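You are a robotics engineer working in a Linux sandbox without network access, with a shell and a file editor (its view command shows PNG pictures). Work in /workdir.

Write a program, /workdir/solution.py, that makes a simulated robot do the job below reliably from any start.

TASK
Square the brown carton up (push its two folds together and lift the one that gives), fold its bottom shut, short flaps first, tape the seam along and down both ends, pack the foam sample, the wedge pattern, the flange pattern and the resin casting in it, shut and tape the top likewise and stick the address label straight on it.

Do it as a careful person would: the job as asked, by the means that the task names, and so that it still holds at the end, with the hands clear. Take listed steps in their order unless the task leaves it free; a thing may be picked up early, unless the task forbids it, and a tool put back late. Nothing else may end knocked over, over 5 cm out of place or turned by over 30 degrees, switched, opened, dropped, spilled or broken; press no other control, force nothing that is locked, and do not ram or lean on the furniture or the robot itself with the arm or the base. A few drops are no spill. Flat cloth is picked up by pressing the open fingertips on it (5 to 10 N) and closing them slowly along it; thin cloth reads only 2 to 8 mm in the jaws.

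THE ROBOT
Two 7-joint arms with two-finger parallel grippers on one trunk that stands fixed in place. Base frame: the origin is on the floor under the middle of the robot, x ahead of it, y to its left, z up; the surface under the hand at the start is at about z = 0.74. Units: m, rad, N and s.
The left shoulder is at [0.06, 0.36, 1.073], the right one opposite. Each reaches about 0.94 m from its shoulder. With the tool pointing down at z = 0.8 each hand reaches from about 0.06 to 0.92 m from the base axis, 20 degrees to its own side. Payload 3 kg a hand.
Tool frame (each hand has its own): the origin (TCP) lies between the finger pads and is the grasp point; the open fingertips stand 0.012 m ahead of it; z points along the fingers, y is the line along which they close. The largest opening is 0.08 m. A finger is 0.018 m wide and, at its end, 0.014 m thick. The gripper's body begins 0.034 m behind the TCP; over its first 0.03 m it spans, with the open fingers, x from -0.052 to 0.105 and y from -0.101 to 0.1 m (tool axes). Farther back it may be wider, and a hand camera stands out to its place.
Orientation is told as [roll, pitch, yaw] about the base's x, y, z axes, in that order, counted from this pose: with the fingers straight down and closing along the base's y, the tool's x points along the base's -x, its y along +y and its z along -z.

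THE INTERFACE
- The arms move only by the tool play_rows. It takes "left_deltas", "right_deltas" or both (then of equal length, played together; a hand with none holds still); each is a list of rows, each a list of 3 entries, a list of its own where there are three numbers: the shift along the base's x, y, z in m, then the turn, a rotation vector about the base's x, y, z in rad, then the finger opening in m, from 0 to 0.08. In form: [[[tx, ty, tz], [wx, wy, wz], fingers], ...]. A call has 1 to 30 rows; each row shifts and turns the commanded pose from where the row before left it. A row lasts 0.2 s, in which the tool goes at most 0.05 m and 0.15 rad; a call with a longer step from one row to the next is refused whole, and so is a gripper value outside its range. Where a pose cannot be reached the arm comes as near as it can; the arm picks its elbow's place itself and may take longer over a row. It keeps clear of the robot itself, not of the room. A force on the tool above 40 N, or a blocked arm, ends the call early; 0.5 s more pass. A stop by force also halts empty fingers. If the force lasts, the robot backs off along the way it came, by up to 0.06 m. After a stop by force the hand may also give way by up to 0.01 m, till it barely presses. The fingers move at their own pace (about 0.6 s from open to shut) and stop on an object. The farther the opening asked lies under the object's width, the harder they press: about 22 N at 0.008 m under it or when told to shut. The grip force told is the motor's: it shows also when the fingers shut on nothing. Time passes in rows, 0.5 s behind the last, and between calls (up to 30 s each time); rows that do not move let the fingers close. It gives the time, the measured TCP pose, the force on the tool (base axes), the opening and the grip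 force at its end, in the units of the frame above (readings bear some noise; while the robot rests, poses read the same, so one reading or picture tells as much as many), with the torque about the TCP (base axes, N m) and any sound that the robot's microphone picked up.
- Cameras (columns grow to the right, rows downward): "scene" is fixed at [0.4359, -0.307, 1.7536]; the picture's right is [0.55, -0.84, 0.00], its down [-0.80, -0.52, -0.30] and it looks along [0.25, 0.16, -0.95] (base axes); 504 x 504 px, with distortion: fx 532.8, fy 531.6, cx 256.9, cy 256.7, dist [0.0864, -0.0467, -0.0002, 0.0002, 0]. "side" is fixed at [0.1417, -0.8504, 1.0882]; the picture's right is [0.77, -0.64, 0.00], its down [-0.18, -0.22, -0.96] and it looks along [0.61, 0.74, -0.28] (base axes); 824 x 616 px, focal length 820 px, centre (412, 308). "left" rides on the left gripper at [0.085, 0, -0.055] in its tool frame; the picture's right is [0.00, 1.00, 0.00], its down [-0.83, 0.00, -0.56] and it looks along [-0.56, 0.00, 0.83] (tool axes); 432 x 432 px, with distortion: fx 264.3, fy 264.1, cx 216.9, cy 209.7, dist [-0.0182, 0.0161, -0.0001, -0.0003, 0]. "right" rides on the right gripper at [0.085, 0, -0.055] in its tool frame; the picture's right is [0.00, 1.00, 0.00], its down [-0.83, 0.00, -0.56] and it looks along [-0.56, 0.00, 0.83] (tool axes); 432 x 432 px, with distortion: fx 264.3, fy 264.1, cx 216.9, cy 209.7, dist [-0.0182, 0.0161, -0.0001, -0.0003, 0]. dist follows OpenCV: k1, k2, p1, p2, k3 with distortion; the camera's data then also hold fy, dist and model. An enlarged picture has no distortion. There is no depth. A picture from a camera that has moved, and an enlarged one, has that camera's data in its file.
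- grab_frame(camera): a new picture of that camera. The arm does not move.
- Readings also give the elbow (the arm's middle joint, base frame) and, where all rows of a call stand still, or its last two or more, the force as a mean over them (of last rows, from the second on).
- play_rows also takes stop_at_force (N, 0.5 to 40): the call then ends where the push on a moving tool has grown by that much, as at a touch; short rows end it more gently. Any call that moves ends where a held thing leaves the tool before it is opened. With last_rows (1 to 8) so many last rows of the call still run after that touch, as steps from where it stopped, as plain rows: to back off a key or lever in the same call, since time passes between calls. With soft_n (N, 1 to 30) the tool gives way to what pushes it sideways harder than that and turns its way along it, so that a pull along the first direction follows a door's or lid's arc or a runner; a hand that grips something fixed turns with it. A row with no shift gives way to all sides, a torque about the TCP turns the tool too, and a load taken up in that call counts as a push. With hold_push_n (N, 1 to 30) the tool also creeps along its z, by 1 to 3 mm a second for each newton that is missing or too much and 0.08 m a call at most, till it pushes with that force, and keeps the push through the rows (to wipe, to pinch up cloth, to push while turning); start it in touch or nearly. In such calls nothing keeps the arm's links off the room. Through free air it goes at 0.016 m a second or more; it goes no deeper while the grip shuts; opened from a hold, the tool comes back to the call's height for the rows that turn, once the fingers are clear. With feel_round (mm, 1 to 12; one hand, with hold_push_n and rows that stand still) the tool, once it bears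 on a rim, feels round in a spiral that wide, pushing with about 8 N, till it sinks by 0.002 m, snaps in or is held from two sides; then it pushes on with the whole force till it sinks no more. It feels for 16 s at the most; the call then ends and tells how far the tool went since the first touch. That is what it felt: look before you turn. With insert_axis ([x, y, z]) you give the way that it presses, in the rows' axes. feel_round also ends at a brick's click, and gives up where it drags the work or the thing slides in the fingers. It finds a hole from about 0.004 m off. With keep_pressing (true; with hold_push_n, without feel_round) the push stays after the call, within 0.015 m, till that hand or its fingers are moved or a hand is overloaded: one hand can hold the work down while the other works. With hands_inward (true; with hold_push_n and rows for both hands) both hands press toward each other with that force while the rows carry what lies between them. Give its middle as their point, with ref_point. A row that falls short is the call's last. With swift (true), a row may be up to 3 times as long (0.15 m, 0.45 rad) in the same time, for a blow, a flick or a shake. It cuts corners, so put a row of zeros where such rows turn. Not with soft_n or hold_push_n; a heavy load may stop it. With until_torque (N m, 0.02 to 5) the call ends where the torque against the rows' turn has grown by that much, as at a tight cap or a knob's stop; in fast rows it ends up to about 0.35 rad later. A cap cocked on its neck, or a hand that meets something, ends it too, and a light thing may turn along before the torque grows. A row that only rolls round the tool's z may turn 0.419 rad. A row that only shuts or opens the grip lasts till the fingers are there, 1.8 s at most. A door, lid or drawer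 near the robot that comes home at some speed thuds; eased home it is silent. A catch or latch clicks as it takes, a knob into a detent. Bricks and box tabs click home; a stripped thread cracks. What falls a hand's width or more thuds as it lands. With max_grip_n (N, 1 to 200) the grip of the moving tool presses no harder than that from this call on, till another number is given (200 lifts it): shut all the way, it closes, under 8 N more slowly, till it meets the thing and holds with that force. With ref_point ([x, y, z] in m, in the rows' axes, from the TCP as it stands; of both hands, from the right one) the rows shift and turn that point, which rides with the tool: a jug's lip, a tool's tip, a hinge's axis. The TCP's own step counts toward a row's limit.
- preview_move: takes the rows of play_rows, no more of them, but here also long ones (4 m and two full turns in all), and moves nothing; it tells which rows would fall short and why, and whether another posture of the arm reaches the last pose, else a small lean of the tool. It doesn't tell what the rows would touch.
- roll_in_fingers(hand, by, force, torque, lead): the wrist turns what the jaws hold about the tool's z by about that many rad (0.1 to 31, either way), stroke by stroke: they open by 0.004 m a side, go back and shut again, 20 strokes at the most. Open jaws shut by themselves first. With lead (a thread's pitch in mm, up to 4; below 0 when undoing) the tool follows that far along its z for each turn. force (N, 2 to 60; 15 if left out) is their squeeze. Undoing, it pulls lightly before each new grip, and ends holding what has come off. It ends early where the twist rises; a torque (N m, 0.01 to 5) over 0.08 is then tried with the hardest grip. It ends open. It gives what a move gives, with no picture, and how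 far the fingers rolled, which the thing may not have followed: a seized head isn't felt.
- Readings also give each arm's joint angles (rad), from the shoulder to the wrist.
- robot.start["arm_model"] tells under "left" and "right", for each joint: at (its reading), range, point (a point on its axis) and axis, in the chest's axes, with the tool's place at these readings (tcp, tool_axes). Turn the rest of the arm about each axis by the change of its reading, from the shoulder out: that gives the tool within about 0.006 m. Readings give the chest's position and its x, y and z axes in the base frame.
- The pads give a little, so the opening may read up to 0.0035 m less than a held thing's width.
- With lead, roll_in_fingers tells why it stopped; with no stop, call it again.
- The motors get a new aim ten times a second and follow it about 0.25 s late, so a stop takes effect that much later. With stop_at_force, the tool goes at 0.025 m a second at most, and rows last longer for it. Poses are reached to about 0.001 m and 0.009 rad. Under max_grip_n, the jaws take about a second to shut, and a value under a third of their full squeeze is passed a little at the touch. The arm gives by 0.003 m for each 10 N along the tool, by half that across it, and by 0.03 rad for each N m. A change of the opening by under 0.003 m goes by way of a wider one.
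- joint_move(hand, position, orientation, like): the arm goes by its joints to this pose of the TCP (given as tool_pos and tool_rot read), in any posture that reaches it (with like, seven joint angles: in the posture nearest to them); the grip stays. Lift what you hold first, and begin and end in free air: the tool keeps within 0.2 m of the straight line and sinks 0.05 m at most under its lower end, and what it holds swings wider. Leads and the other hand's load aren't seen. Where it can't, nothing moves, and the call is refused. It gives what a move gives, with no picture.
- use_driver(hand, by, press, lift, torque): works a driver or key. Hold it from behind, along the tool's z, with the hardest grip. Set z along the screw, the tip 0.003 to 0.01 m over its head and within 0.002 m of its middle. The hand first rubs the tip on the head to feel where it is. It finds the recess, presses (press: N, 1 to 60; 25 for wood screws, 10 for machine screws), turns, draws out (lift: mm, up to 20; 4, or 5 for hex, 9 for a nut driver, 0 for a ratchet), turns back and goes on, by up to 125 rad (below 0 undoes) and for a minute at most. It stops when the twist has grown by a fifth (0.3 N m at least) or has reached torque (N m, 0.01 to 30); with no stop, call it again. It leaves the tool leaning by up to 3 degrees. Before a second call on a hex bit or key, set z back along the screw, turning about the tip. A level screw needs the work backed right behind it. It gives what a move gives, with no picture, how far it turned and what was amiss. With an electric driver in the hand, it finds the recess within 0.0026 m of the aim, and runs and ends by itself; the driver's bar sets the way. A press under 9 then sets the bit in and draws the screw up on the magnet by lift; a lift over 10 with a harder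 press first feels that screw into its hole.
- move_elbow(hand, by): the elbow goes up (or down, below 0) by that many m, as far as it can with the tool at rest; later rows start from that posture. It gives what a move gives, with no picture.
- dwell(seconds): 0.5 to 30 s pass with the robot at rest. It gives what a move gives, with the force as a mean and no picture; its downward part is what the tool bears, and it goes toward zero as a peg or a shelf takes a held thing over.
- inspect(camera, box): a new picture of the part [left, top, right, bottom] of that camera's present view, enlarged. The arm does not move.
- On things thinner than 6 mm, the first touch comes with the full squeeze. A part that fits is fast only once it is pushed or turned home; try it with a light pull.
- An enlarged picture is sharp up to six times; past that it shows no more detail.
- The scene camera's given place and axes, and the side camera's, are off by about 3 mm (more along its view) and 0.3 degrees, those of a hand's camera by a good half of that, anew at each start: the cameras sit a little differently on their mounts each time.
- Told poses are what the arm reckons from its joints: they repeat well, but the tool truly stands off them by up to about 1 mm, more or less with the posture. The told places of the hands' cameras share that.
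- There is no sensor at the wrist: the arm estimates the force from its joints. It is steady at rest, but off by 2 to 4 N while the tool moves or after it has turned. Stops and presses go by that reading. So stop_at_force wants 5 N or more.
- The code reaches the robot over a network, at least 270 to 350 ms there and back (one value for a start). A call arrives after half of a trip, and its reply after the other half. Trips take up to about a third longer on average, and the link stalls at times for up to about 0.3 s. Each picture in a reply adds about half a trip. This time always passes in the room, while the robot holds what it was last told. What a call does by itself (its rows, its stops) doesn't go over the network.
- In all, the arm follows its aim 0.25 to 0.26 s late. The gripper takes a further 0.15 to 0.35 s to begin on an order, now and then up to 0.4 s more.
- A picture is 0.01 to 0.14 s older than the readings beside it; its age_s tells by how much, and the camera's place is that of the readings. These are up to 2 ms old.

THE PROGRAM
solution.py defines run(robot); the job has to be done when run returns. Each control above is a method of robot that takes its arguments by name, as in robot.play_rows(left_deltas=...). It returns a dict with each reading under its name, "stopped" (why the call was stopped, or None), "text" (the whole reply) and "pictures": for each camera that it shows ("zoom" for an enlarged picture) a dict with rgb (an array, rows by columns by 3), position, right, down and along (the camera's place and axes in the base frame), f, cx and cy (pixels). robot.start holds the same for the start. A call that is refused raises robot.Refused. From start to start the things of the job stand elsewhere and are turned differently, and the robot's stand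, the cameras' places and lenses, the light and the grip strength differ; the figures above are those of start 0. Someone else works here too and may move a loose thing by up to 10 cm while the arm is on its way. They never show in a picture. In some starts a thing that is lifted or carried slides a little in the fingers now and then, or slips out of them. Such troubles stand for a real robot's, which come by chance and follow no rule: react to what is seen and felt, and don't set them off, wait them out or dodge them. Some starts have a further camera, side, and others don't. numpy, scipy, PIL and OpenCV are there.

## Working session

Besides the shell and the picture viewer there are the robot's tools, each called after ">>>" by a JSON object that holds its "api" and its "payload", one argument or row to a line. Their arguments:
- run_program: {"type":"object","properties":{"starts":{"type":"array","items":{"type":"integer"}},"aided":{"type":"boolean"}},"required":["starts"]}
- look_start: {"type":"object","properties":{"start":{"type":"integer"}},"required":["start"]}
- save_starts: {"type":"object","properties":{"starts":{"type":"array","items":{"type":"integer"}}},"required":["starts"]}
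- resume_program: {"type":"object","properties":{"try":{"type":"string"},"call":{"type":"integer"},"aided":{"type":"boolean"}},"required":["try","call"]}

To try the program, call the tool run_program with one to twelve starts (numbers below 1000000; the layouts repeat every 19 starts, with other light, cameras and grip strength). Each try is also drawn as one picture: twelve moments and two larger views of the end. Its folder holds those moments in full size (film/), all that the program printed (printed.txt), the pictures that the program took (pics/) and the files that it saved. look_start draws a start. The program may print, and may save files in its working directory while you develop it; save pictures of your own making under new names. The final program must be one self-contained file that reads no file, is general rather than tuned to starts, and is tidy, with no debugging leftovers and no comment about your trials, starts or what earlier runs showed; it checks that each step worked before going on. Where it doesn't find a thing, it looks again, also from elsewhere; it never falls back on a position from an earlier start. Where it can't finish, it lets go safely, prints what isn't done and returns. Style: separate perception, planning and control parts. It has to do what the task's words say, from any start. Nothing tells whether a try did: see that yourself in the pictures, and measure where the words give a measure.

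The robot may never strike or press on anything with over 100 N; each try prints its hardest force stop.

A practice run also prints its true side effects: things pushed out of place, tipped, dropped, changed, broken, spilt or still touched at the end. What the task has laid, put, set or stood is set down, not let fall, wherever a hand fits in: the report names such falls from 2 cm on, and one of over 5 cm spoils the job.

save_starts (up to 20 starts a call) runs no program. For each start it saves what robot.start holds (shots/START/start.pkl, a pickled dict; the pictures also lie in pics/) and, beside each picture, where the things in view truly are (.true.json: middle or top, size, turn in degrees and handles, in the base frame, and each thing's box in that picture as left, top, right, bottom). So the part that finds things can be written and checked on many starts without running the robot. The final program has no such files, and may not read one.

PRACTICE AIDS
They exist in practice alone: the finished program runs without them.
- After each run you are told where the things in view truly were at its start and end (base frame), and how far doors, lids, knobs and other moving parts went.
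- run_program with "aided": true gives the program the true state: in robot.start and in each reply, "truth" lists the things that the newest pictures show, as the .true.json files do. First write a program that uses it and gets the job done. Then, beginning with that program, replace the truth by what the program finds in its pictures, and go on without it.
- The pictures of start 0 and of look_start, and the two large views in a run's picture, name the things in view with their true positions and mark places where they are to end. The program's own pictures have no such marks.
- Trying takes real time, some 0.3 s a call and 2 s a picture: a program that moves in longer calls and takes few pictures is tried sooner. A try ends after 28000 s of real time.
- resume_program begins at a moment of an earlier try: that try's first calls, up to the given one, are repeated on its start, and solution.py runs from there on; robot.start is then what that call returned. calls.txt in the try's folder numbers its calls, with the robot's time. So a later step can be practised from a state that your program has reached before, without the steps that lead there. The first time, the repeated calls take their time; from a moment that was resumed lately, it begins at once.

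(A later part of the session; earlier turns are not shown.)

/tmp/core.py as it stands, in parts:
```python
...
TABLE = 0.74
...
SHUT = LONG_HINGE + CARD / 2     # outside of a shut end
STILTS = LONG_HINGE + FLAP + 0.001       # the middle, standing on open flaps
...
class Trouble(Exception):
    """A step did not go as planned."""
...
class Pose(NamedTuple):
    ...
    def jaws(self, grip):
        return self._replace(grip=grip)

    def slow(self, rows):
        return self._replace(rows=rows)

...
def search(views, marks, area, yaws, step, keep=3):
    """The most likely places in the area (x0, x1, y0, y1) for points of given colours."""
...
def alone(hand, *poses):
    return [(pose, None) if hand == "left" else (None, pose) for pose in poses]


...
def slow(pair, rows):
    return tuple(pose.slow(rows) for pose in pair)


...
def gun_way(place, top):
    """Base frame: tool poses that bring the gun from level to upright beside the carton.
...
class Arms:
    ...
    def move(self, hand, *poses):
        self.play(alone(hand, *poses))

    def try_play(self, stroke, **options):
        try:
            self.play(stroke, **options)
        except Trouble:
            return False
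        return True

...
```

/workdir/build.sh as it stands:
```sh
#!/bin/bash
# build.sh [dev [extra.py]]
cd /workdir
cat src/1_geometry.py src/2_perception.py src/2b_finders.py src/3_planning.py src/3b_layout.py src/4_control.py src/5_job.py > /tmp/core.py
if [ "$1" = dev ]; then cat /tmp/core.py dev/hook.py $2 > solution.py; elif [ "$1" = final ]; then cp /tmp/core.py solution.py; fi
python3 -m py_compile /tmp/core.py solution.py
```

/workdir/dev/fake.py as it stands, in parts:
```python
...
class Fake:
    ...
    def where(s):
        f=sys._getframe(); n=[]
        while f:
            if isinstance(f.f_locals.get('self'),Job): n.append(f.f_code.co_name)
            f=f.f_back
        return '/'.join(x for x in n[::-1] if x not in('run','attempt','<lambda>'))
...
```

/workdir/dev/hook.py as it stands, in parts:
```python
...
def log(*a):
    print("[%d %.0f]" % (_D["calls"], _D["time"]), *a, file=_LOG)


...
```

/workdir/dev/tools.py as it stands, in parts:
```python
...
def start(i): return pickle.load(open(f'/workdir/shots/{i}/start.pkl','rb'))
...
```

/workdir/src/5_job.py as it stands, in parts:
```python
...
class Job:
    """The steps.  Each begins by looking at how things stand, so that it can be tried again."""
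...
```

```bash
cd /workdir && cat > /tmp/y.py <<'E'
SUBST = False
_rg = Job.return_gun
_n = {"n": 0, "done": set()}
def _return_gun(self):
    number = int(re.search(r"start(\d+)", os.getcwd()).group(1))
    key = "top" if self.stowed else "bottom"
    if number != 114 and key not in _n["done"] and self.arms.aim["right"].R[2, 2] > -0.9 and where().startswith("tape"):
        _n["done"].add(key)
        top = max(self.arms.aim["right"].p[2] - TABLE - 0.22, 2 * SHUT)
        way = gun_way(self.carton, min(top, STILTS + SHUT) + 0.03)
        self.arms.move("right", *way[::-1][:(10, 9, 8)[number % 3]])
        log("INJECT drop")
        self.arms.try_play(alone("right", self.arms.aim["right"].jaws(0.05).slow(4)))
        raise Trouble("injected drop")
    _rg(self)
Job.return_gun = _return_gun
E
./build.sh dev /tmp/y.py; python3 dev/fake.py n 0 5 2>&1 | tail -5 | cut -c1-300
```

```text
All done.
0 t715 calls 187 cpu 12 S 0.560,-0.210,-92 M 0.555,-0.165,-97 True W 0.580,-0.120,-107 L 0.575,-0.285,-100 {} {'parked': 'lll'}
All done.
5 t738 calls 190 cpu 12 S 0.560,-0.270,-92 M 0.485,-0.285,-97 True W 0.565,-0.120,-107 L 0.530,-0.180,-100 {'feeder:stand_upl': 0.009, 'feeder:packl': 0.01} {'parked': 'lll'}
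```

>>> {"api": "run_program", "payload": {
  "starts": [114,95,97,99,100,104]
}}

```text
start 114: the program ran to its end; ended at 811 s after 296 calls; force stops 0; side effects: none; picture: runs/068_start114/film.png
truly, at the start (base frame, m): brown carton middle [0.703, -0.266, 0.742], turned -73.0 degrees; foam sample middle [0.538, 0.03, 0.755], turned -135.0 degrees; brown carton inside top [0.663, -0.278, 0.823], turned -73.0 degrees; wedge pattern middle [0.657, 0.064, 0.753], turned 43.0 degrees; flange pattern middle [0.534, 0.188, 0.755], turned -4.0 degrees; resin casting middle [0.614, -0.091, 0.757], turned -116.0 degrees; address label middle [0.777, -0.039, 0.815], turned -73.0 degrees; brown carton back bottom flap middle [0.665, -0.445, 0.751], turned to 0.0 degrees (shut 90.0, open 0.0); brown carton right bottom flap middle [0.677, -0.472, 0.745], turned to -0.0 degrees (shut 90.0, open 0.0); brown carton front bottom flap middle [0.618, -0.292, 0.742], turned to 0.0 degrees (shut 90.0, open 0.0); brown carton left bottom flap middle [0.613, -0.262, 0.748], turned to 0.0 degrees (shut 90.0, open 0.0); brown carton back wall middle [0.75, -0.419, 0.751], turned to 178.0 degrees (shut 90.0, open 0.0); brown carton right wall middle [0.759, -0.448, 0.745], turned to 2.0 degrees (shut 90.0, open 0.0); brown carton left wall middle [0.694, -0.237, 0.748], turned to 2.0 degrees (shut 90.0, open 0.0); red tape gun middle [0.743, -0.609, 0.769], turned -11.0 degrees; label feeder middle [0.802, -0.031, 0.777], turned -73.0 degrees
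truly, at the end (base frame, m): brown carton middle [0.669, -0.297, 0.79], turned -100.0 degrees; foam sample middle [0.591, -0.199, 0.762], turned 168.0 degrees; brown carton inside top [0.589, -0.283, 0.748], turned -100.0 degrees; wedge pattern middle [0.566, -0.352, 0.76], turned 17.0 degrees; flange pattern middle [0.563, -0.313, 0.762], turned -44.0 degrees; resin casting middle [0.574, -0.258, 0.763], turned 169.0 degrees; address label middle [0.554, -0.25, 0.84], turned 171.0 degrees; brown carton right top flap middle [0.576, -0.353, 0.834], turned to 89.9 degrees (shut 90.0, open 0.0); brown carton left top flap middle [0.601, -0.213, 0.834], turned to 89.9 degrees (shut 90.0, open 0.0); brown carton back top flap middle [0.548, -0.276, 0.838], turned to 90.2 degrees (shut 90.0, open 0.0); brown carton left wall middle [0.608, -0.173, 0.79], turned to 89.8 degrees (shut 90.0, open 0.0); brown carton right wall middle [0.569, -0.393, 0.79], turned to 89.8 degrees (shut 90.0, open 0.0); brown carton front top flap middle [0.629, -0.29, 0.838], turned to 90.2 degrees (shut 90.0, open 0.0); brown carton back wall middle [0.508, -0.269, 0.79], turned to 90.2 degrees (shut 90.0, open 0.0); brown carton right bottom flap middle [0.576, -0.353, 0.745], turned to 89.7 degrees (shut 90.0, open 0.0); brown carton left bottom flap middle [0.601, -0.213, 0.745], turned to 89.7 degrees (shut 90.0, open 0.0)
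truly, parts that move: brown carton back bottom flap turns from 90 (shut) to 0 (open) degrees: 0 at the start, -1.5 to 90.3 on the way, 90 at the end; brown carton right bottom flap turns from 90 (shut) to 0 (open) degrees: -0 at the start, -0 to 114.8 on the way, 89.7 at the end; brown carton front bottom flap turns from 90 (shut) to 0 (open) degrees: 0 at the start, -1.4 to 90.3 on the way, 90 at the end; brown carton left bottom flap turns from 90 (shut) to 0 (open) degrees: 0 at the start, 0 to 118.9 on the way, 89.7 at the end; brown carton back wall turns from 90 (shut) to 0 (open) degrees: 178 at the start, 88.4 to 178 on the way, 90.2 at the end; brown carton right wall turns from 90 (shut) to 0 (open) degrees: 2 at the start, 2 to 91.6 on the way, 89.8 at the end; brown carton left wall turns from 90 (shut) to 0 (open) degrees: 2 at the start, 2 to 91.6 on the way, 89.8 at the end; brown carton left top flap turns from 90 (shut) to 0 (open) degrees: 0 at the start, -1.2 to 110 on the way, 89.9 at the end
All done.

start 95: the program ran to its end; ended at 882 s after 330 calls; force stops 0; side effects: none; picture: runs/068_start95/film.png
truly, at the start (base frame, m): brown carton middle [0.703, -0.266, 0.742], turned -73.0 degrees; foam sample middle [0.538, 0.03, 0.755], turned -135.0 degrees; brown carton inside top [0.663, -0.278, 0.823], turned -73.0 degrees; wedge pattern middle [0.657, 0.064, 0.753], turned 43.0 degrees; flange pattern middle [0.534, 0.188, 0.755], turned -4.0 degrees; resin casting middle [0.614, -0.091, 0.757], turned -116.0 degrees; address label middle [0.777, -0.039, 0.815], turned -73.0 degrees; brown carton left bottom flap middle [0.613, -0.262, 0.748], turned to 0.0 degrees (shut 90.0, open 0.0); brown carton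 front bottom flap middle [0.618, -0.292, 0.742], turned to 0.0 degrees (shut 90.0, open 0.0); brown carton back bottom flap middle [0.665, -0.445, 0.751], turned to 0.0 degrees (shut 90.0, open 0.0); brown carton left wall middle [0.694, -0.237, 0.748], turned to 2.0 degrees (shut 90.0, open 0.0); label feeder middle [0.802, -0.031, 0.777], turned -73.0 degrees; brown carton right bottom flap middle [0.677, -0.472, 0.745], turned to -0.0 degrees (shut 90.0, open 0.0); brown carton back wall middle [0.75, -0.419, 0.751], turned to 178.0 degrees (shut 90.0, open 0.0); brown carton right wall middle [0.759, -0.448, 0.745], turned to 2.0 degrees (shut 90.0, open 0.0); brown carton left top flap middle [0.775, -0.212, 0.748], turned to 0.0 degrees (shut 90.0, open 0.0)
truly, at the end (base frame, m): brown carton middle [0.655, -0.297, 0.79], turned -100.0 degrees; brown carton inside top [0.574, -0.282, 0.748], turned -100.0 degrees; address label middle [0.541, -0.253, 0.84], turned 171.0 degrees; brown carton right top flap middle [0.561, -0.353, 0.834], turned to 89.8 degrees (shut 90.0, open 0.0); brown carton left top flap middle [0.587, -0.213, 0.834], turned to 89.8 degrees (shut 90.0, open 0.0); brown carton back top flap middle [0.533, -0.277, 0.838], turned to 90.1 degrees (shut 90.0, open 0.0); brown carton right wall middle [0.554, -0.393, 0.79], turned to 89.2 degrees (shut 90.0, open 0.0); brown carton left wall middle [0.594, -0.173, 0.79], turned to 89.2 degrees (shut 90.0, open 0.0); brown carton front top flap middle [0.615, -0.289, 0.838], turned to 90.1 degrees (shut 90.0, open 0.0); brown carton back wall middle [0.493, -0.27, 0.79], turned to 90.8 degrees (shut 90.0, open 0.0)
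truly, parts that move: brown carton left bottom flap turns from 90 (shut) to 0 (open) degrees: 0 at the start, 0 to 112.3 on the way, 89.7 at the end; brown carton front bottom flap turns from 90 (shut) to 0 (open) degrees: 0 at the start, 0 to 90.1 on the way, 90 at the end; brown carton back bottom flap turns from 90 (shut) to 0 (open) degrees: 0 at the start, -0.4 to 90.2 on the way, 90 at the end; brown carton left wall turns from 90 (shut) to 0 (open) degrees: 2 at the start, 2 to 90.2 on the way, 89.2 at the end; brown carton right bottom flap turns from 90 (shut) to 0 (open) degrees: -0 at the start, -0 to 120 on the way, 89.7 at the end; brown carton back wall turns from 90 (shut) to 0 (open) degrees: 178 at the start, 89.8 to 178 on the way, 90.8 at the end; brown carton right wall turns from 90 (shut) to 0 (open) degrees: 2 at the start, 2 to 90.2 on the way, 89.2 at the end; brown carton left top flap turns from 90 (shut) to 0 (open) degrees: 0 at the start, -0.6 to 113.5 on the way, 89.8 at the end
Could not tape the bottom: injected drop
Could not tape the top: injected drop
All done.

start 97: the program ran to its end; ended at 981 s after 389 calls; force stops 0; side effects: none; picture: runs/068_start97/film.png
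truly, at the start (base frame, m): brown carton middle [0.575, -0.267, 0.742], turned -74.0 degrees; foam sample middle [0.578, -0.088, 0.755], turned 130.0 degrees; brown carton inside top [0.534, -0.279, 0.823], turned -74.0 degrees; wedge pattern middle [0.528, 0.148, 0.753], turned -8.0 degrees; flange pattern middle [0.616, 0.056, 0.755], turned 151.0 degrees; resin casting middle [0.466, -0.011, 0.757], turned 108.0 degrees; address label middle [0.729, -0.019, 0.815], turned -61.0 degrees; brown carton back bottom flap middle [0.532, -0.445, 0.751], turned to 0.0 degrees (shut 90.0, open 0.0); brown carton front bottom flap middle [0.489, -0.291, 0.742], turned to 0.0 degrees (shut 90.0, open 0.0); brown carton left bottom flap middle [0.485, -0.261, 0.748], turned to 0.0 degrees (shut 90.0, open 0.0); brown carton right bottom flap middle [0.544, -0.473, 0.745], turned to -0.0 degrees (shut 90.0, open 0.0); brown carton back wall middle [0.618, -0.421, 0.751], turned to 178.0 degrees (shut 90.0, open 0.0); brown carton left wall middle [0.566, -0.238, 0.748], turned to 2.0 degrees (shut 90.0, open 0.0); brown carton right wall middle [0.626, -0.45, 0.745], turned to 2.0 degrees (shut 90.0, open 0.0); brown carton back top flap middle [0.703, -0.397, 0.751], turned to 0.0 degrees (shut 90.0, open 0.0); brown carton front top flap middle [0.66, -0.243, 0.742], turned to 0.0 degrees (shut 90.0, open 0.0)
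truly, at the end (base frame, m): brown carton middle [0.626, -0.312, 0.79], turned -100.0 degrees; brown carton inside top [0.546, -0.297, 0.748], turned -100.0 degrees; address label middle [0.51, -0.266, 0.84], turned 170.0 degrees; brown carton right top flap middle [0.532, -0.368, 0.834], turned to 89.9 degrees (shut 90.0, open 0.0); brown carton left top flap middle [0.559, -0.228, 0.834], turned to 89.9 degrees (shut 90.0, open 0.0); brown carton back top flap middle [0.505, -0.291, 0.838], turned to 90.2 degrees (shut 90.0, open 0.0); brown carton right wall middle [0.525, -0.408, 0.79], turned to 89.2 degrees (shut 90.0, open 0.0); brown carton left wall middle [0.565, -0.188, 0.79], turned to 89.2 degrees (shut 90.0, open 0.0); brown carton front top flap middle [0.586, -0.304, 0.838], turned to 90.2 degrees (shut 90.0, open 0.0); brown carton back wall middle [0.465, -0.284, 0.79], turned to 90.8 degrees (shut 90.0, open 0.0); brown carton back bottom flap middle [0.505, -0.291, 0.742], turned to 90.0 degrees (shut 90.0, open 0.0)
truly, parts that move: brown carton back bottom flap turns from 90 (shut) to 0 (open) degrees: 0 at the start, -0.6 to 90.3 on the way, 90 at the end; brown carton front bottom flap turns from 90 (shut) to 0 (open) degrees: 0 at the start, 0 to 90.2 on the way, 90 at the end; brown carton left bottom flap turns from 90 (shut) to 0 (open) degrees: 0 at the start, 0 to 119.5 on the way, 89.7 at the end; brown carton right bottom flap turns from 90 (shut) to 0 (open) degrees: -0 at the start, -0.1 to 115.1 on the way, 89.7 at the end; brown carton back wall turns from 90 (shut) to 0 (open) degrees: 178 at the start, 88.9 to 178 on the way, 90.8 at the end; brown carton left wall turns from 90 (shut) to 0 (open) degrees: 2 at the start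, 2 to 91.1 on the way, 89.2 at the end; brown carton right wall turns from 90 (shut) to 0 (open) degrees: 2 at the start, 2 to 91.1 on the way, 89.2 at the end; brown carton back top flap turns from 90 (shut) to 0 (open) degrees: 0 at the start, -45.2 to 90.3 on the way, 90.2 at the end
Could not tape the bottom: injected drop
Could not fold the top shut: a pose is out of reach
Could not fold the top shut: a pose is out of reach
Could not fold the top shut: a pose is out of reach
Could not tape the top: injected drop
All done.

start 99: the program ran to its end; ended at 981 s after 369 calls; force stops 2, the hardest at 40 N; side effects: none; picture: runs/068_start99/film.png
truly, at the start (base frame, m): brown carton middle [0.644, -0.192, 0.742], turned -88.0 degrees; foam sample middle [0.602, 0.015, 0.755], turned -94.0 degrees; brown carton inside top [0.602, -0.194, 0.823], turned -88.0 degrees; wedge pattern middle [0.624, 0.224, 0.753], turned 60.0 degrees; flange pattern middle [0.521, 0.044, 0.755], turned 62.0 degrees; resin casting middle [0.609, 0.124, 0.757], turned -1.0 degrees; address label middle [0.832, 0.027, 0.815], turned -90.0 degrees; brown carton back wall middle [0.651, -0.352, 0.751], turned to 178.0 degrees (shut 90.0, open 0.0); brown carton back bottom flap middle [0.562, -0.355, 0.751], turned to 0.0 degrees (shut 90.0, open 0.0); brown carton right bottom flap middle [0.567, -0.385, 0.745], turned to -0.0 degrees (shut 90.0, open 0.0); brown carton back top flap middle [0.739, -0.348, 0.751], turned to 0.0 degrees (shut 90.0, open 0.0); brown carton front bottom flap middle [0.556, -0.196, 0.742], turned to 0.0 degrees (shut 90.0, open 0.0); brown carton left wall middle [0.643, -0.162, 0.748], turned to 2.0 degrees (shut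 90.0, open 0.0); brown carton left bottom flap middle [0.558, -0.165, 0.748], turned to 0.0 degrees (shut 90.0, open 0.0); brown carton front top flap middle [0.733, -0.189, 0.742], turned to 0.0 degrees (shut 90.0, open 0.0); brown carton left top flap middle [0.728, -0.159, 0.748], turned to 0.0 degrees (shut 90.0, open 0.0)
truly, at the end (base frame, m): brown carton middle [0.644, -0.166, 0.79], turned -102.0 degrees; address label middle [0.529, -0.117, 0.84], turned 169.0 degrees; brown carton right top flap middle [0.549, -0.219, 0.834], turned to 89.9 degrees (shut 90.0, open 0.0); brown carton left top flap middle [0.579, -0.08, 0.834], turned to 89.9 degrees (shut 90.0, open 0.0); brown carton back top flap middle [0.523, -0.142, 0.838], turned to 90.2 degrees (shut 90.0, open 0.0); brown carton right wall middle [0.541, -0.259, 0.79], turned to 89.4 degrees (shut 90.0, open 0.0); brown carton left wall middle [0.586, -0.04, 0.79], turned to 89.4 degrees (shut 90.0, open 0.0); brown carton front top flap middle [0.604, -0.158, 0.838], turned to 90.2 degrees (shut 90.0, open 0.0); brown carton back wall middle [0.483, -0.134, 0.79], turned to 90.6 degrees (shut 90.0, open 0.0)
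truly, parts that move: brown carton back wall turns from 90 (shut) to 0 (open) degrees: 178 at the start, 87.2 to 178 on the way, 90.6 at the end; brown carton back bottom flap turns from 90 (shut) to 0 (open) degrees: 0 at the start, -0.5 to 90.3 on the way, 90 at the end; brown carton right bottom flap turns from 90 (shut) to 0 (open) degrees: -0 at the start, -0 to 115.2 on the way, 89.7 at the end; brown carton back top flap turns from 90 (shut) to 0 (open) degrees: 0 at the start, -51.6 to 90.3 on the way, 90.2 at the end; brown carton front bottom flap turns from 90 (shut) to 0 (open) degrees: 0 at the start, 0 to 90.3 on the way, 90 at the end; brown carton left wall turns from 90 (shut) to 0 (open) degrees: 2 at the start, 2 to 92.8 on the way, 89.4 at the end; brown carton left bottom flap turns from 90 (shut) to 0 (open) degrees: 0 at the start, 0 to 118.2 on the way, 89.7 at the end; brown carton front top flap turns from 90 (shut) to 0 (open) degrees: 0 at the start, -36.2 to 90.3 on the way, 90.2 at the end
Could not tape the bottom: injected drop
Could not tape the top: injected drop
All done.

start 100: the program ran to its end; ended at 908 s after 341 calls; force stops 0; side effects: none; picture: runs/068_start100/film.png
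truly, at the start (base frame, m): brown carton middle [0.485, -0.348, 0.742], turned -88.0 degrees; foam sample middle [0.446, -0.087, 0.755], turned 122.0 degrees; brown carton inside top [0.443, -0.35, 0.823], turned -88.0 degrees; wedge pattern middle [0.425, 0.083, 0.753], turned 77.0 degrees; flange pattern middle [0.553, 0.13, 0.755], turned -100.0 degrees; resin casting middle [0.587, -0.048, 0.757], turned 71.0 degrees; address label middle [0.675, 0.038, 0.815], turned -87.0 degrees; brown carton back wall middle [0.491, -0.508, 0.751], turned to 178.0 degrees (shut 90.0, open 0.0); brown carton right wall middle [0.493, -0.538, 0.745], turned to 2.0 degrees (shut 90.0, open 0.0); brown carton back bottom flap middle [0.403, -0.511, 0.751], turned to 0.0 degrees (shut 90.0, open 0.0); brown carton back top flap middle [0.58, -0.505, 0.751], turned to 0.0 degrees (shut 90.0, open 0.0); brown carton right bottom flap middle [0.408, -0.541, 0.745], turned to -0.0 degrees (shut 90.0, open 0.0); brown carton right top flap middle [0.577, -0.535, 0.745], turned to -0.0 degrees (shut 90.0, open 0.0); brown carton left wall middle [0.484, -0.318, 0.748], turned to 2.0 degrees (shut 90.0, open 0.0); brown carton front bottom flap middle [0.397, -0.352, 0.742], turned to 0.0 degrees (shut 90.0, open 0.0); label feeder middle [0.701, 0.039, 0.777], turned -87.0 degrees
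truly, at the end (base frame, m): brown carton middle [0.595, -0.179, 0.79], turned -100.0 degrees; address label middle [0.481, -0.132, 0.84], turned 171.0 degrees; brown carton right top flap middle [0.502, -0.235, 0.834], turned to 89.9 degrees (shut 90.0, open 0.0); brown carton left top flap middle [0.527, -0.095, 0.834], turned to 89.9 degrees (shut 90.0, open 0.0); brown carton back top flap middle [0.474, -0.159, 0.838], turned to 90.2 degrees (shut 90.0, open 0.0); brown carton right wall middle [0.495, -0.275, 0.79], turned to 89.4 degrees (shut 90.0, open 0.0); brown carton left wall middle [0.534, -0.055, 0.79], turned to 89.4 degrees (shut 90.0, open 0.0); brown carton front top flap middle [0.555, -0.172, 0.838], turned to 90.2 degrees (shut 90.0, open 0.0); brown carton back wall middle [0.434, -0.152, 0.79], turned to 90.6 degrees (shut 90.0, open 0.0); brown carton back bottom flap middle [0.474, -0.159, 0.742], turned to 90.0 degrees (shut 90.0, open 0.0); brown carton front bottom flap middle [0.555, -0.172, 0.742], turned to 90.0 degrees (shut 90.0, open 0.0); label feeder middle [0.7, 0.039, 0.777], turned -87.0 degrees
truly, parts that move: brown carton back wall turns from 90 (shut) to 0 (open) degrees: 178 at the start, 89.6 to 178 on the way, 90.6 at the end; brown carton right wall turns from 90 (shut) to 0 (open) degrees: 2 at the start, 2 to 90.4 on the way, 89.4 at the end; brown carton back bottom flap turns from 90 (shut) to 0 (open) degrees: 0 at the start, -1 to 90.3 on the way, 90 at the end; brown carton back top flap turns from 90 (shut) to 0 (open) degrees: 0 at the start, -49.3 to 90.3 on the way, 90.2 at the end; brown carton right bottom flap turns from 90 (shut) to 0 (open) degrees: -0 at the start, -0 to 113.5 on the way, 89.7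 at the end; brown carton right top flap turns from 90 (shut) to 0 (open) degrees: -0 at the start, -0 to 111.1 on the way, 89.9 at the end; brown carton left wall turns from 90 (shut) to 0 (open) degrees: 2 at the start, 2 to 90.4 on the way, 89.4 at the end; brown carton front bottom flap turns from 90 (shut) to 0 (open) degrees: 0 at the start, 0 to 90.3 on the way, 90 at the end
Could not tape the bottom: injected drop
Could not tape the top: injected drop
All done.

start 104: the program ran to its end; ended at 871 s after 336 calls; force stops 0; side effects: none; picture: runs/068_start104/film.png
truly, at the start (base frame, m): brown carton middle [0.62, -0.256, 0.742], turned -110.0 degrees; foam sample middle [0.598, 0.046, 0.755], turned -85.0 degrees; brown carton inside top [0.58, -0.242, 0.823], turned -110.0 degrees; wedge pattern middle [0.682, 0.179, 0.753], turned 58.0 degrees; flange pattern middle [0.506, 0.059, 0.755], turned 170.0 degrees; resin casting middle [0.402, 0.1, 0.757], turned 73.0 degrees; address label middle [0.705, 0.04, 0.815], turned -90.0 degrees; brown carton back bottom flap middle [0.482, -0.376, 0.751], turned to 0.0 degrees (shut 90.0, open 0.0); brown carton front bottom flap middle [0.536, -0.226, 0.742], turned to 0.0 degrees (shut 90.0, open 0.0); brown carton left bottom flap middle [0.55, -0.199, 0.748], turned to 0.0 degrees (shut 90.0, open 0.0); brown carton back wall middle [0.566, -0.406, 0.751], turned to 178.0 degrees (shut 90.0, open 0.0); brown carton left wall middle [0.63, -0.228, 0.748], turned to 2.0 degrees (shut 90.0, open 0.0); brown carton right bottom flap middle [0.476, -0.406, 0.745], turned to -0.0 degrees (shut 90.0, open 0.0); label feeder middle [0.731, 0.04, 0.777], turned -90.0 degrees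; brown carton left top flap middle [0.71, -0.256, 0.748], turned to 0.0 degrees (shut 90.0, open 0.0); brown carton back top flap middle [0.65, -0.436, 0.751], turned to 0.0 degrees (shut 90.0, open 0.0)
truly, at the end (base frame, m): brown carton middle [0.626, -0.178, 0.79], turned -101.0 degrees; address label middle [0.509, -0.13, 0.84], turned 171.0 degrees; brown carton right top flap middle [0.531, -0.233, 0.834], turned to 89.9 degrees (shut 90.0, open 0.0); brown carton left top flap middle [0.559, -0.093, 0.834], turned to 89.9 degrees (shut 90.0, open 0.0); brown carton back top flap middle [0.505, -0.156, 0.838], turned to 90.2 degrees (shut 90.0, open 0.0); brown carton right wall middle [0.524, -0.273, 0.79], turned to 89.4 degrees (shut 90.0, open 0.0); brown carton left wall middle [0.566, -0.053, 0.79], turned to 89.4 degrees (shut 90.0, open 0.0); brown carton front top flap middle [0.586, -0.17, 0.838], turned to 90.2 degrees (shut 90.0, open 0.0); brown carton back wall middle [0.465, -0.148, 0.79], turned to 90.6 degrees (shut 90.0, open 0.0); label feeder middle [0.731, 0.04, 0.777], turned -90.0 degrees
truly, parts that move: brown carton back bottom flap turns from 90 (shut) to 0 (open) degrees: 0 at the start, -0.3 to 90.3 on the way, 90 at the end; brown carton front bottom flap turns from 90 (shut) to 0 (open) degrees: 0 at the start, 0 to 90.3 on the way, 90 at the end; brown carton left bottom flap turns from 90 (shut) to 0 (open) degrees: 0 at the start, 0 to 116.4 on the way, 89.7 at the end; brown carton back wall turns from 90 (shut) to 0 (open) degrees: 178 at the start, 89.7 to 178 on the way, 90.6 at the end; brown carton left wall turns from 90 (shut) to 0 (open) degrees: 2 at the start, 2 to 90.3 on the way, 89.4 at the end; brown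 carton right bottom flap turns from 90 (shut) to 0 (open) degrees: -0 at the start, -0 to 118.2 on the way, 89.7 at the end; brown carton left top flap turns from 90 (shut) to 0 (open) degrees: 0 at the start, -0.5 to 108.9 on the way, 89.9 at the end; brown carton back top flap turns from 90 (shut) to 0 (open) degrees: 0 at the start, -51.2 to 90.3 on the way, 90.2 at the end
Could not tape the bottom: injected drop
Could not tape the top: injected drop
All done.
```

```bash
cd /workdir && for s in 95 97 99 100 104; do echo == $s; grep -h "FIND_GUN\|PLAN_GUN\|INJECT\|STOP stopped.*limit" runs/068_start$s/log.txt | cut -c1-230 | sed 's/FIND_//; s/ cpu.*//' | tr '\n' ';' ; echo; done; awk '/STEP 13/,/STEP 14/' runs/068_start97/log.txt | cut -c1-330
```

```text
== 95
[6 6] GUN 649,-606,-11.2 - side 1 1.90;[84 228] GUN 649,-608,-11.3 - side 1 1.93;[105 301] INJECT drop;[115 319] GUN 673,-578,101.9 - side 1 1.57;[117 324] GUN 672,-577,101.6 - side 1 1.73;[130 352] GUN 649,-606,-11.4 - side 1 1.94;[244 652] GUN 649,-606,-11.4 - side 1 1.93;[265 725] INJECT drop;[277 747] GUN 626,-619,95.1 - side 1 0.99;[280 754] GUN 624,-617,95.3 - side 1 1.71;[293 784] GUN 647,-607,-11.5 - side 1 1.92;
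== 97
[6 6] GUN 564,-682,19.2 - side 1 1.84;[89 248] GUN 565,-683,18.9 - side 1 1.93;[110 321] INJECT drop;[121 343] GUN 649,-580,92.1 - side 1 1.85;[123 346] GUN 649,-580,92.8 - side 1 1.68;[136 373] GUN 564,-683,20.3 - side 1 1.89;[304 758] GUN 564,-683,20.4 - side 1 1.83;[325 831] INJECT drop;[338 856] GUN 669,-590,103.3 - side 1 1.82;[340 860] GUN 669,-589,104.0 - side 1 1.77;[353 887] GUN 562,-683,19.2 - side 1 1.87;
== 99
[6 6] GUN 647,-658,19.4 - side 1 1.85;[39 103]   square_up 30  l609,-118,753 F2,-1,1 w50 q0.5,1.0,0.3,1.4,-0.3,0.7,-0.8 g0 r598,-503,763 F2,2,-1 w18 q-0.2,0.6,-0.0,2.1,0.5,0.6,-0.7 g0 STOP stopped in row 14 (left hand): the force on the tool passed its limit at 40 N (;[50 124]   square_up 30  l612,-114,754 F-0,-1,2 w49 q0.4,1.0,0.3,1.4,-0.3,0.7,-0.7 g0 r598,-503,765 F2,1,2 w18 q-0.2,0.6,-0.1,2.1,0.5,0.6,-0.7 g0 STOP stopped in row 13 (left hand): the force on the tool passed its limit at 40 N (;[98 245] GUN 647,-659,19.6 - side 1 1.84;[119 319] INJECT drop;[129 337] GUN None - None;[131 341] GUN 817,-496,140.9 - side 1 1.69;[133 345] GUN 817,-496,140.9 - side 1 1.69;[146 376] GUN 646,-658,19.8 - side 1 1.83;[256 659] GUN 646,-658,19.8 - side 1 1.81;[277 736] INJECT drop;[291 766] GUN None - None;[293 769] GUN None - None;[299 778] GUN 800,-557,161.9 - side -1 0.99;[301 785] GUN None - None;[307 794] GUN 800,-557,162.0 - side -1 0.97;[307 794] PLAN_GUN_SHIFT 720,-517,122.0;[312 817] GUN 722,-517,122.5 - side -1 1.40;[312 817] PLAN_GUN_FLIP 612,-580,90.0;[320 857] GUN 611,-569,85.5 - side 1 1.74;[333 885] GUN 648,-659,20.1 - side 1 1.88;
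== 100
[6 6] GUN 535,-730,1.9 - side 1 1.83;[84 227] GUN 536,-731,2.5 - side 1 1.91;[105 301] INJECT drop;[116 324] GUN None - None;[118 327] GUN 595,-603,72.0 - side 1 1.94;[120 332] GUN 594,-603,71.8 - side 1 1.82;[133 360] GUN 537,-730,1.9 - side 1 1.91;[255 681] GUN 536,-730,1.9 - side 1 1.94;[276 754] INJECT drop;[288 776] GUN None - None;[290 780] GUN 636,-564,102.8 - side 1 1.90;[292 786] GUN 635,-563,102.3 - side 1 1.88;[305 813] GUN 536,-731,3.0 - side 1 1.94;
== 104
[6 5] GUN 505,-690,9.8 - side 1 1.88;[83 219] GUN 506,-691,9.9 - side 1 1.93;[104 290] INJECT drop;[115 311] GUN None - None;[117 314] GUN 682,-599,111.4 - side 1 1.92;[119 320] GUN 683,-597,112.1 - side 1 1.92;[132 346] GUN 505,-692,9.6 - side 1 1.94;[252 656] GUN 505,-692,9.6 - side 1 1.94;[273 727] INJECT drop;[285 748] GUN 618,-625,95.3 - side 1 1.84;[287 752] GUN 619,-624,96.0 - side 1 1.83;[300 779] GUN 505,-691,9.7 - side 1 1.94;
[228 605] STEP 13 fold the top shut
[229 610]   fold_flaps/see_flaps/see_carton/travel 17  l502,40,1101 F-1,0,-3 w80 q0.8,-0.1,-0.2,2.1,0.0,1.0,-0.6 g0 r409,-249,1101 F-1,-1,-2 w80 q-0.9,-1.1,0.9,2.6,0.9,1.5,-1.0 g0
[231 610] SEE fold_flaps/see_flaps 569,-140,-107.7 stage 0 [ -2.  -1. -31. -24.] score 0.98 cpu0.3
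[232 618]   fold_flaps 30  l538,-56,840 F0,-3,0 w0 q0.9,0.6,-0.3,1.9,1.1,0.8,-0.6 g17 r494,-193,840 F3,7,4 w0 q-1.6,-0.7,1.9,2.5,1.8,1.0,-0.7 g16
[233 621]   fold_flaps 13  l565,31,995 F-2,2,-5 w0 q0.7,0.3,-0.3,2.0,1.0,1.1,-0.5 g17 r467,-278,995 F-1,2,0 w0 q-1.1,-0.7,1.0,2.7,1.4,1.3,-0.6 g16
[234 624]   fold_flaps/see_flaps/see_carton/travel 9  l502,39,1101 F-0,0,-2 w80 q0.9,-0.1,-0.3,2.1,0.1,1.0,-0.6 g0 r410,-250,1101 F1,-2,-3 w80 q-0.8,-1.1,0.9,2.6,0.8,1.4,-1.0 g0
[236 624] SEE fold_flaps/see_flaps 570,-139,-107.6 stage 0 [ 66.  65. -31. -23.] score 0.99 cpu0.3
[237 624] PREVIEW every row is in reach
[238 633]   fold_flaps 30  l613,-152,839 F-1,2,5 w80 q0.8,0.9,-0.1,1.2,0.1,1.0,-2.7 g0 r448,-99,893 F-1,-1,-3 w40 q-0.6,-1.7,1.9,2.6,1.6,0.6,0.5 g0
[239 634]   fold_flaps 30  l613,-152,839 F-0,1,5 w80 q0.8,0.9,-0.1,1.2,0.1,1.0,-2.7 g0 r449,-99,894 F-1,0,-2 w40 q-0.6,-1.7,1.9,2.6,1.6,0.6,0.5 g0 SHORT right row 1: the arm would meet the robot's body; short by 0.005 m and 0.0 rad)
[240 635]   fold_flaps 30  l613,-152,839 F-0,1,5 w80 q0.8,0.9,-0.1,1.2,0.1,1.0,-2.7 g0 r449,-99,894 F-1,-0,-3 w40 q-0.6,-1.7,1.9,2.6,1.6,0.5,0.5 g0 SHORT right row 1: the arm would meet the robot's body; short by 0.01 m and 0.0 rad)
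[241 636]   fold_flaps 30  l613,-152,839 F-0,1,5 w80 q0.8,0.9,-0.1,1.2,0.1,1.0,-2.7 g0 r449,-99,894 F-0,0,-2 w40 q-0.6,-1.7,1.9,2.6,1.6,0.5,0.5 g0 SHORT right row 1: the arm would meet the robot's body; short by 0.016 m and 0.0 rad)
[242 638]   fold_flaps 30  l613,-152,839 F-0,1,5 w80 q0.8,0.9,-0.1,1.2,0.1,1.0,-2.7 g0 r449,-99,894 F-0,0,-2 w40 q-0.6,-1.7,1.9,2.6,1.6,0.5,0.5 g0 SHORT right row 1: the arm would meet the robot's body; short by 0.022 m and 0.0 rad)
[242 638] TROUBLE a pose is out of reach
[245 640]   let_go/back_off 4  l613,-151,867 F-1,1,-0 w80 q0.8,0.9,-0.1,1.3,0.1,1.0,-2.7 g0
[246 642]   let_go/back_off 4  r431,-95,917 F-1,-0,-3 w40 q-0.5,-1.7,1.9,2.6,1.5,0.6,0.5 g0
[247 645]   let_go/back_off 12  l584,-125,1071 F-1,0,-1 w80 q0.8,0.5,-0.1,1.3,0.0,1.3,-2.7 g0
[248 646]   let_go/back_off 12  r431,-95,928 F-1,1,-3 w40 q-0.5,-1.7,1.9,2.6,1.5,0.6,0.5 g0 SHORT right row 2: the arm would meet the robot's body; short by 0.011 m and 0.0 rad)
[249 647]   let_go/back_off 10  r431,-95,928 F-1,1,-3 w40 q-0.5,-1.7,1.9,2.6,1.5,0.6,0.5 g0 SHORT right row 1: the arm would meet the robot's body; short by 0.023 m and 0.0 rad)
[250 649]   let_go/back_off 4  l584,26,1071 F-1,0,-2 w80 q0.7,0.2,-0.1,1.8,0.0,1.1,-2.9 g0
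[251 651]   let_go/back_off 4  r430,-244,929 F-1,1,-1 w40 q-0.6,-1.4,2.0,2.8,2.1,0.3,-0.2 g0
[252 655]   fold_flaps/see_flaps/see_carton/travel 17  l503,42,1102 F-0,0,-3 w80 q0.7,-0.1,-0.1,2.1,0.1,1.0,-0.6 g0 r411,-248,1101 F0,-1,-3 w80 q-0.7,-1.0,0.8,2.6,0.7,1.4,-0.9 g0
[254 655] SEE fold_flaps/see_flaps 572,-138,-107.2 stage 0 [ 66.  65. -27. -22.] score 0.98 cpu0.3
[255 655] PREVIEW every row is in reach
[256 664]   fold_flaps 30  l615,-151,839 F-2,-1,4 w80 q0.7,0.9,0.0,1.2,-0.0,1.0,-2.7 g0 r449,-100,893 F0,-0,-2 w40 q-0.6,-1.7,1.9,2.6,1.6,0.5,0.5 g0
[257 665]   fold_flaps 30  l615,-151,839 F-2,-1,4 w80 q0.7,0.9,0.0,1.2,-0.0,1.0,-2.7 g0 r449,-100,893 F0,-0,-2 w40 q-0.6,-1.7,1.9,2.6,1.6,0.5,0.5 g0 SHORT right row 1: the arm would meet the robot's body; short by 0.006 m and 0.0 rad)
[258 666]   fold_flaps 30  l615,-151,839 F-2,-1,4 w80 q0.7,0.9,0.0,1.2,-0.0,1.0,-2.7 g0 r449,-100,893 F0,-0,-2 w40 q-0.6,-1.7,1.9,2.6,1.6,0.5,0.5 g0 SHORT right row 1: the arm would meet the robot's body; short by 0.012 m and 0.0 rad)
[259 667]   fold_flaps 30  l615,-151,839 F-2,-1,4 w80 q0.7,0.9,0.0,1.2,-0.0,1.0,-2.7 g0 r449,-100,893 F-0,-0,-2 w40 q-0.6,-1.7,1.9,2.6,1.6,0.5,0.5 g0 SHORT right row 1: the arm would meet the robot's body; short by 0.018 m and 0.0 rad)
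[260 668]   fold_flaps 30  l615,-151,839 F-2,-1,4 w80 q0.7,0.9,0.0,1.2,-0.0,1.0,-2.7 g0 r449,-100,893 F-0,-0,-2 w40 q-0.6,-1.7,1.9,2.6,1.6,0.5,0.5 g0 SHORT right row 1: the arm would meet the robot's body; short by 0.024 m and 0.0 rad)
[260 668] TROUBLE a pose is out of reach
[263 671]   let_go/back_off 4  l615,-151,867 F1,0,-0 w80 q0.7,0.9,0.0,1.2,-0.0,1.0,-2.7 g0
[264 672]   let_go/back_off 4  r431,-95,917 F1,-0,-2 w40 q-0.5,-1.7,1.9,2.6,1.5,0.6,0.5 g0
[265 676]   let_go/back_off 12  l586,-124,1070 F-1,-2,-2 w80 q0.7,0.5,0.0,1.3,-0.0,1.3,-2.7 g0
[266 677]   let_go/back_off 12  r431,-95,928 F-1,-1,-2 w40 q-0.5,-1.7,1.9,2.6,1.5,0.6,0.5 g0 SHORT right row 2: the arm would meet the robot's body; short by 0.012 m and 0.0 rad)
[267 678]   let_go/back_off 10  r431,-95,928 F-1,-1,-2 w40 q-0.5,-1.7,1.9,2.6,1.5,0.6,0.5 g0 SHORT right row 1: the arm would meet the robot's body; short by 0.023 m and 0.0 rad)
[268 680]   let_go/back_off 4  l585,26,1070 F-2,-1,-1 w80 q0.6,0.2,0.0,1.8,-0.0,1.1,-2.9 g0
[269 681]   let_go/back_off 4  r431,-244,928 F-1,-0,-3 w40 q-0.6,-1.4,2.0,2.8,2.1,0.3,-0.2 g0
[270 685]   fold_flaps/see_flaps/see_carton/travel 17  l504,43,1102 F-0,1,-2 w80 q0.6,-0.1,0.0,2.1,0.1,1.0,-0.6 g0 r415,-249,1101 F1,-0,-2 w80 q-0.7,-1.0,0.8,2.6,0.8,1.4,-0.9 g0
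[272 685] SEE fold_flaps/see_flaps 572,-137,-106.9 stage 0 [ 66.  65. -27. -23.] score 0.99 cpu0.3
[273 685] PREVIEW every row is in reach
[274 694]   fold_flaps 30  l616,-150,838 F-3,0,4 w80 q0.7,0.9,0.1,1.2,-0.1,1.0,-2.6 g0 r449,-100,893 F-2,0,-3 w40 q-0.6,-1.7,2.0,2.6,1.6,0.5,0.5 g0
[275 695]   fold_flaps 30  l616,-150,838 F-3,-0,4 w80 q0.7,0.9,0.1,1.2,-0.1,1.0,-2.6 g0 r449,-100,893 F-2,0,-3 w40 q-0.6,-1.7,2.0,2.6,1.6,0.5,0.5 g0 SHORT right row 1: the arm would meet the robot's body; short by 0.006 m and 0.0 rad)
[276 696]   fold_flaps 30  l616,-150,838 F-3,0,4 w80 q0.7,0.9,0.1,1.2,-0.1,1.0,-2.6 g0 r449,-100,893 F-1,-0,-3 w40 q-0.6,-1.7,2.0,2.6,1.6,0.5,0.5 g0 SHORT right row 1: the arm would meet the robot's body; short by 0.012 m and 0.0 rad)
[277 697]   fold_flaps 30  l616,-150,838 F-3,-0,4 w80 q0.7,0.9,0.1,1.2,-0.1,1.0,-2.6 g0 r449,-100,893 F-2,-0,-3 w40 q-0.6,-1.7,2.0,2.6,1.6,0.5,0.5 g0 SHORT right row 1: the arm would meet the robot's body; short by 0.018 m and 0.0 rad)
[278 698]   fold_flaps 30  l616,-150,838 F-3,0,4 w80 q0.7,0.9,0.1,1.2,-0.1,1.0,-2.6 g0 r449,-100,893 F-2,-0,-3 w40 q-0.6,-1.7,2.0,2.6,1.6,0.5,0.5 g0 SHORT right row 1: the arm would meet the robot's body; short by 0.024 m and 0.0 rad)
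[278 698] TROUBLE a pose is out of reach
[281 701]   let_go/back_off 4  l616,-150,867 F-0,0,-0 w80 q0.7,0.9,0.1,1.2,-0.1,1.0,-2.6 g0
[282 703]   let_go/back_off 4  r431,-94,917 F0,-0,-3 w40 q-0.5,-1.7,1.9,2.6,1.5,0.6,0.5 g0
[283 706]   let_go/back_off 12  l586,-122,1070 F-1,-0,-2 w80 q0.6,0.5,0.2,1.3,-0.1,1.3,-2.6 g0
[284 707]   let_go/back_off 12  r431,-94,931 F-1,-0,-4 w40 q-0.5,-1.7,1.9,2.6,1.5,0.6,0.5 g0 SHORT right row 2: the arm would meet the robot's body; short by 0.009 m and 0.0 rad)
[285 708]   let_go/back_off 10  r431,-94,931 F-1,-0,-3 w40 q-0.5,-1.7,1.9,2.6,1.5,0.6,0.5 g0 SHORT right row 1: the arm would meet the robot's body; short by 0.02 m and 0.0 rad)
[286 709]   let_go/back_off 9  r431,-94,931 F-2,-0,-4 w40 q-0.5,-1.7,1.9,2.6,1.5,0.6,0.5 g0 SHORT right row 1: the arm would meet the robot's body; short by 0.032 m and 0.0 rad)
[287 712]   let_go/back_off 4  l586,27,1071 F-1,-1,-0 w80 q0.4,0.2,0.2,1.8,-0.0,1.1,-2.9 g0
[288 713]   let_go/back_off 4  r431,-245,932 F-1,0,-1 w40 q-0.6,-1.5,2.0,2.8,2.1,0.3,-0.2 g0
[289 718]   fold_flaps/see_flaps/see_carton/travel 17  l504,43,1102 F-2,0,-3 w80 q0.5,-0.1,0.1,2.1,0.1,1.0,-0.6 g0 r415,-248,1101 F0,-2,-3 w80 q-0.7,-1.0,0.8,2.6,0.7,1.3,-0.9 g0
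[291 718] SEE fold_flaps/see_flaps 572,-137,-107.0 stage 0 [ 67.  65. -27. -23.] score 0.99 cpu0.3
[292 718] PREVIEW every row is in reach
[293 728]   fold_flaps 30  l616,-149,839 F1,-1,5 w80 q0.6,0.9,0.2,1.2,-0.2,1.0,-2.6 g0 r449,-98,894 F-1,-0,-2 w40 q-0.8,-1.3,2.0,2.6,1.1,0.1,0.7 g0
[294 735]   fold_flaps 30  l709,-178,905 F-2,-1,-0 w0 q0.6,1.1,0.2,0.9,-0.3,0.9,-2.6 g16 r529,-123,854 F-0,-0,9 w40 q-1.3,-1.1,2.2,2.4,1.1,-0.3,0.5 g0
[295 742]   fold_flaps 30  l612,-147,885 F2,1,5 w0 q0.6,0.8,0.2,1.4,-0.2,0.9,-2.6 g17 r478,-107,822 F-5,0,-3 w50 q-1.1,-1.2,2.3,2.5,1.3,-0.2,0.5 g0
[296 746]   fold_flaps 17  l638,-157,970 F-1,-2,-1 w0 q0.6,0.8,0.3,1.2,-0.2,1.0,-2.6 g17 r354,-206,939 F1,-0,-2 w50 q-0.2,-1.0,1.4,3.0,1.1,0.5,0.3 g0
[297 750]   fold_flaps/see_flaps/see_carton/travel 17  l503,44,1101 F-1,0,-2 w80 q0.5,-0.1,0.1,2.1,0.1,1.0,-0.6 g0 r415,-246,1101 F-2,-0,-1 w80 q-0.3,-0.7,0.5,2.6,0.4,1.1,-0.7 g0
[299 750] SEE fold_flaps/see_flaps 572,-139,-106.6 stage 0 [87. 87. 47. 50.] score 0.92 cpu0.3
[299 750] STEP 14 tape the top
```

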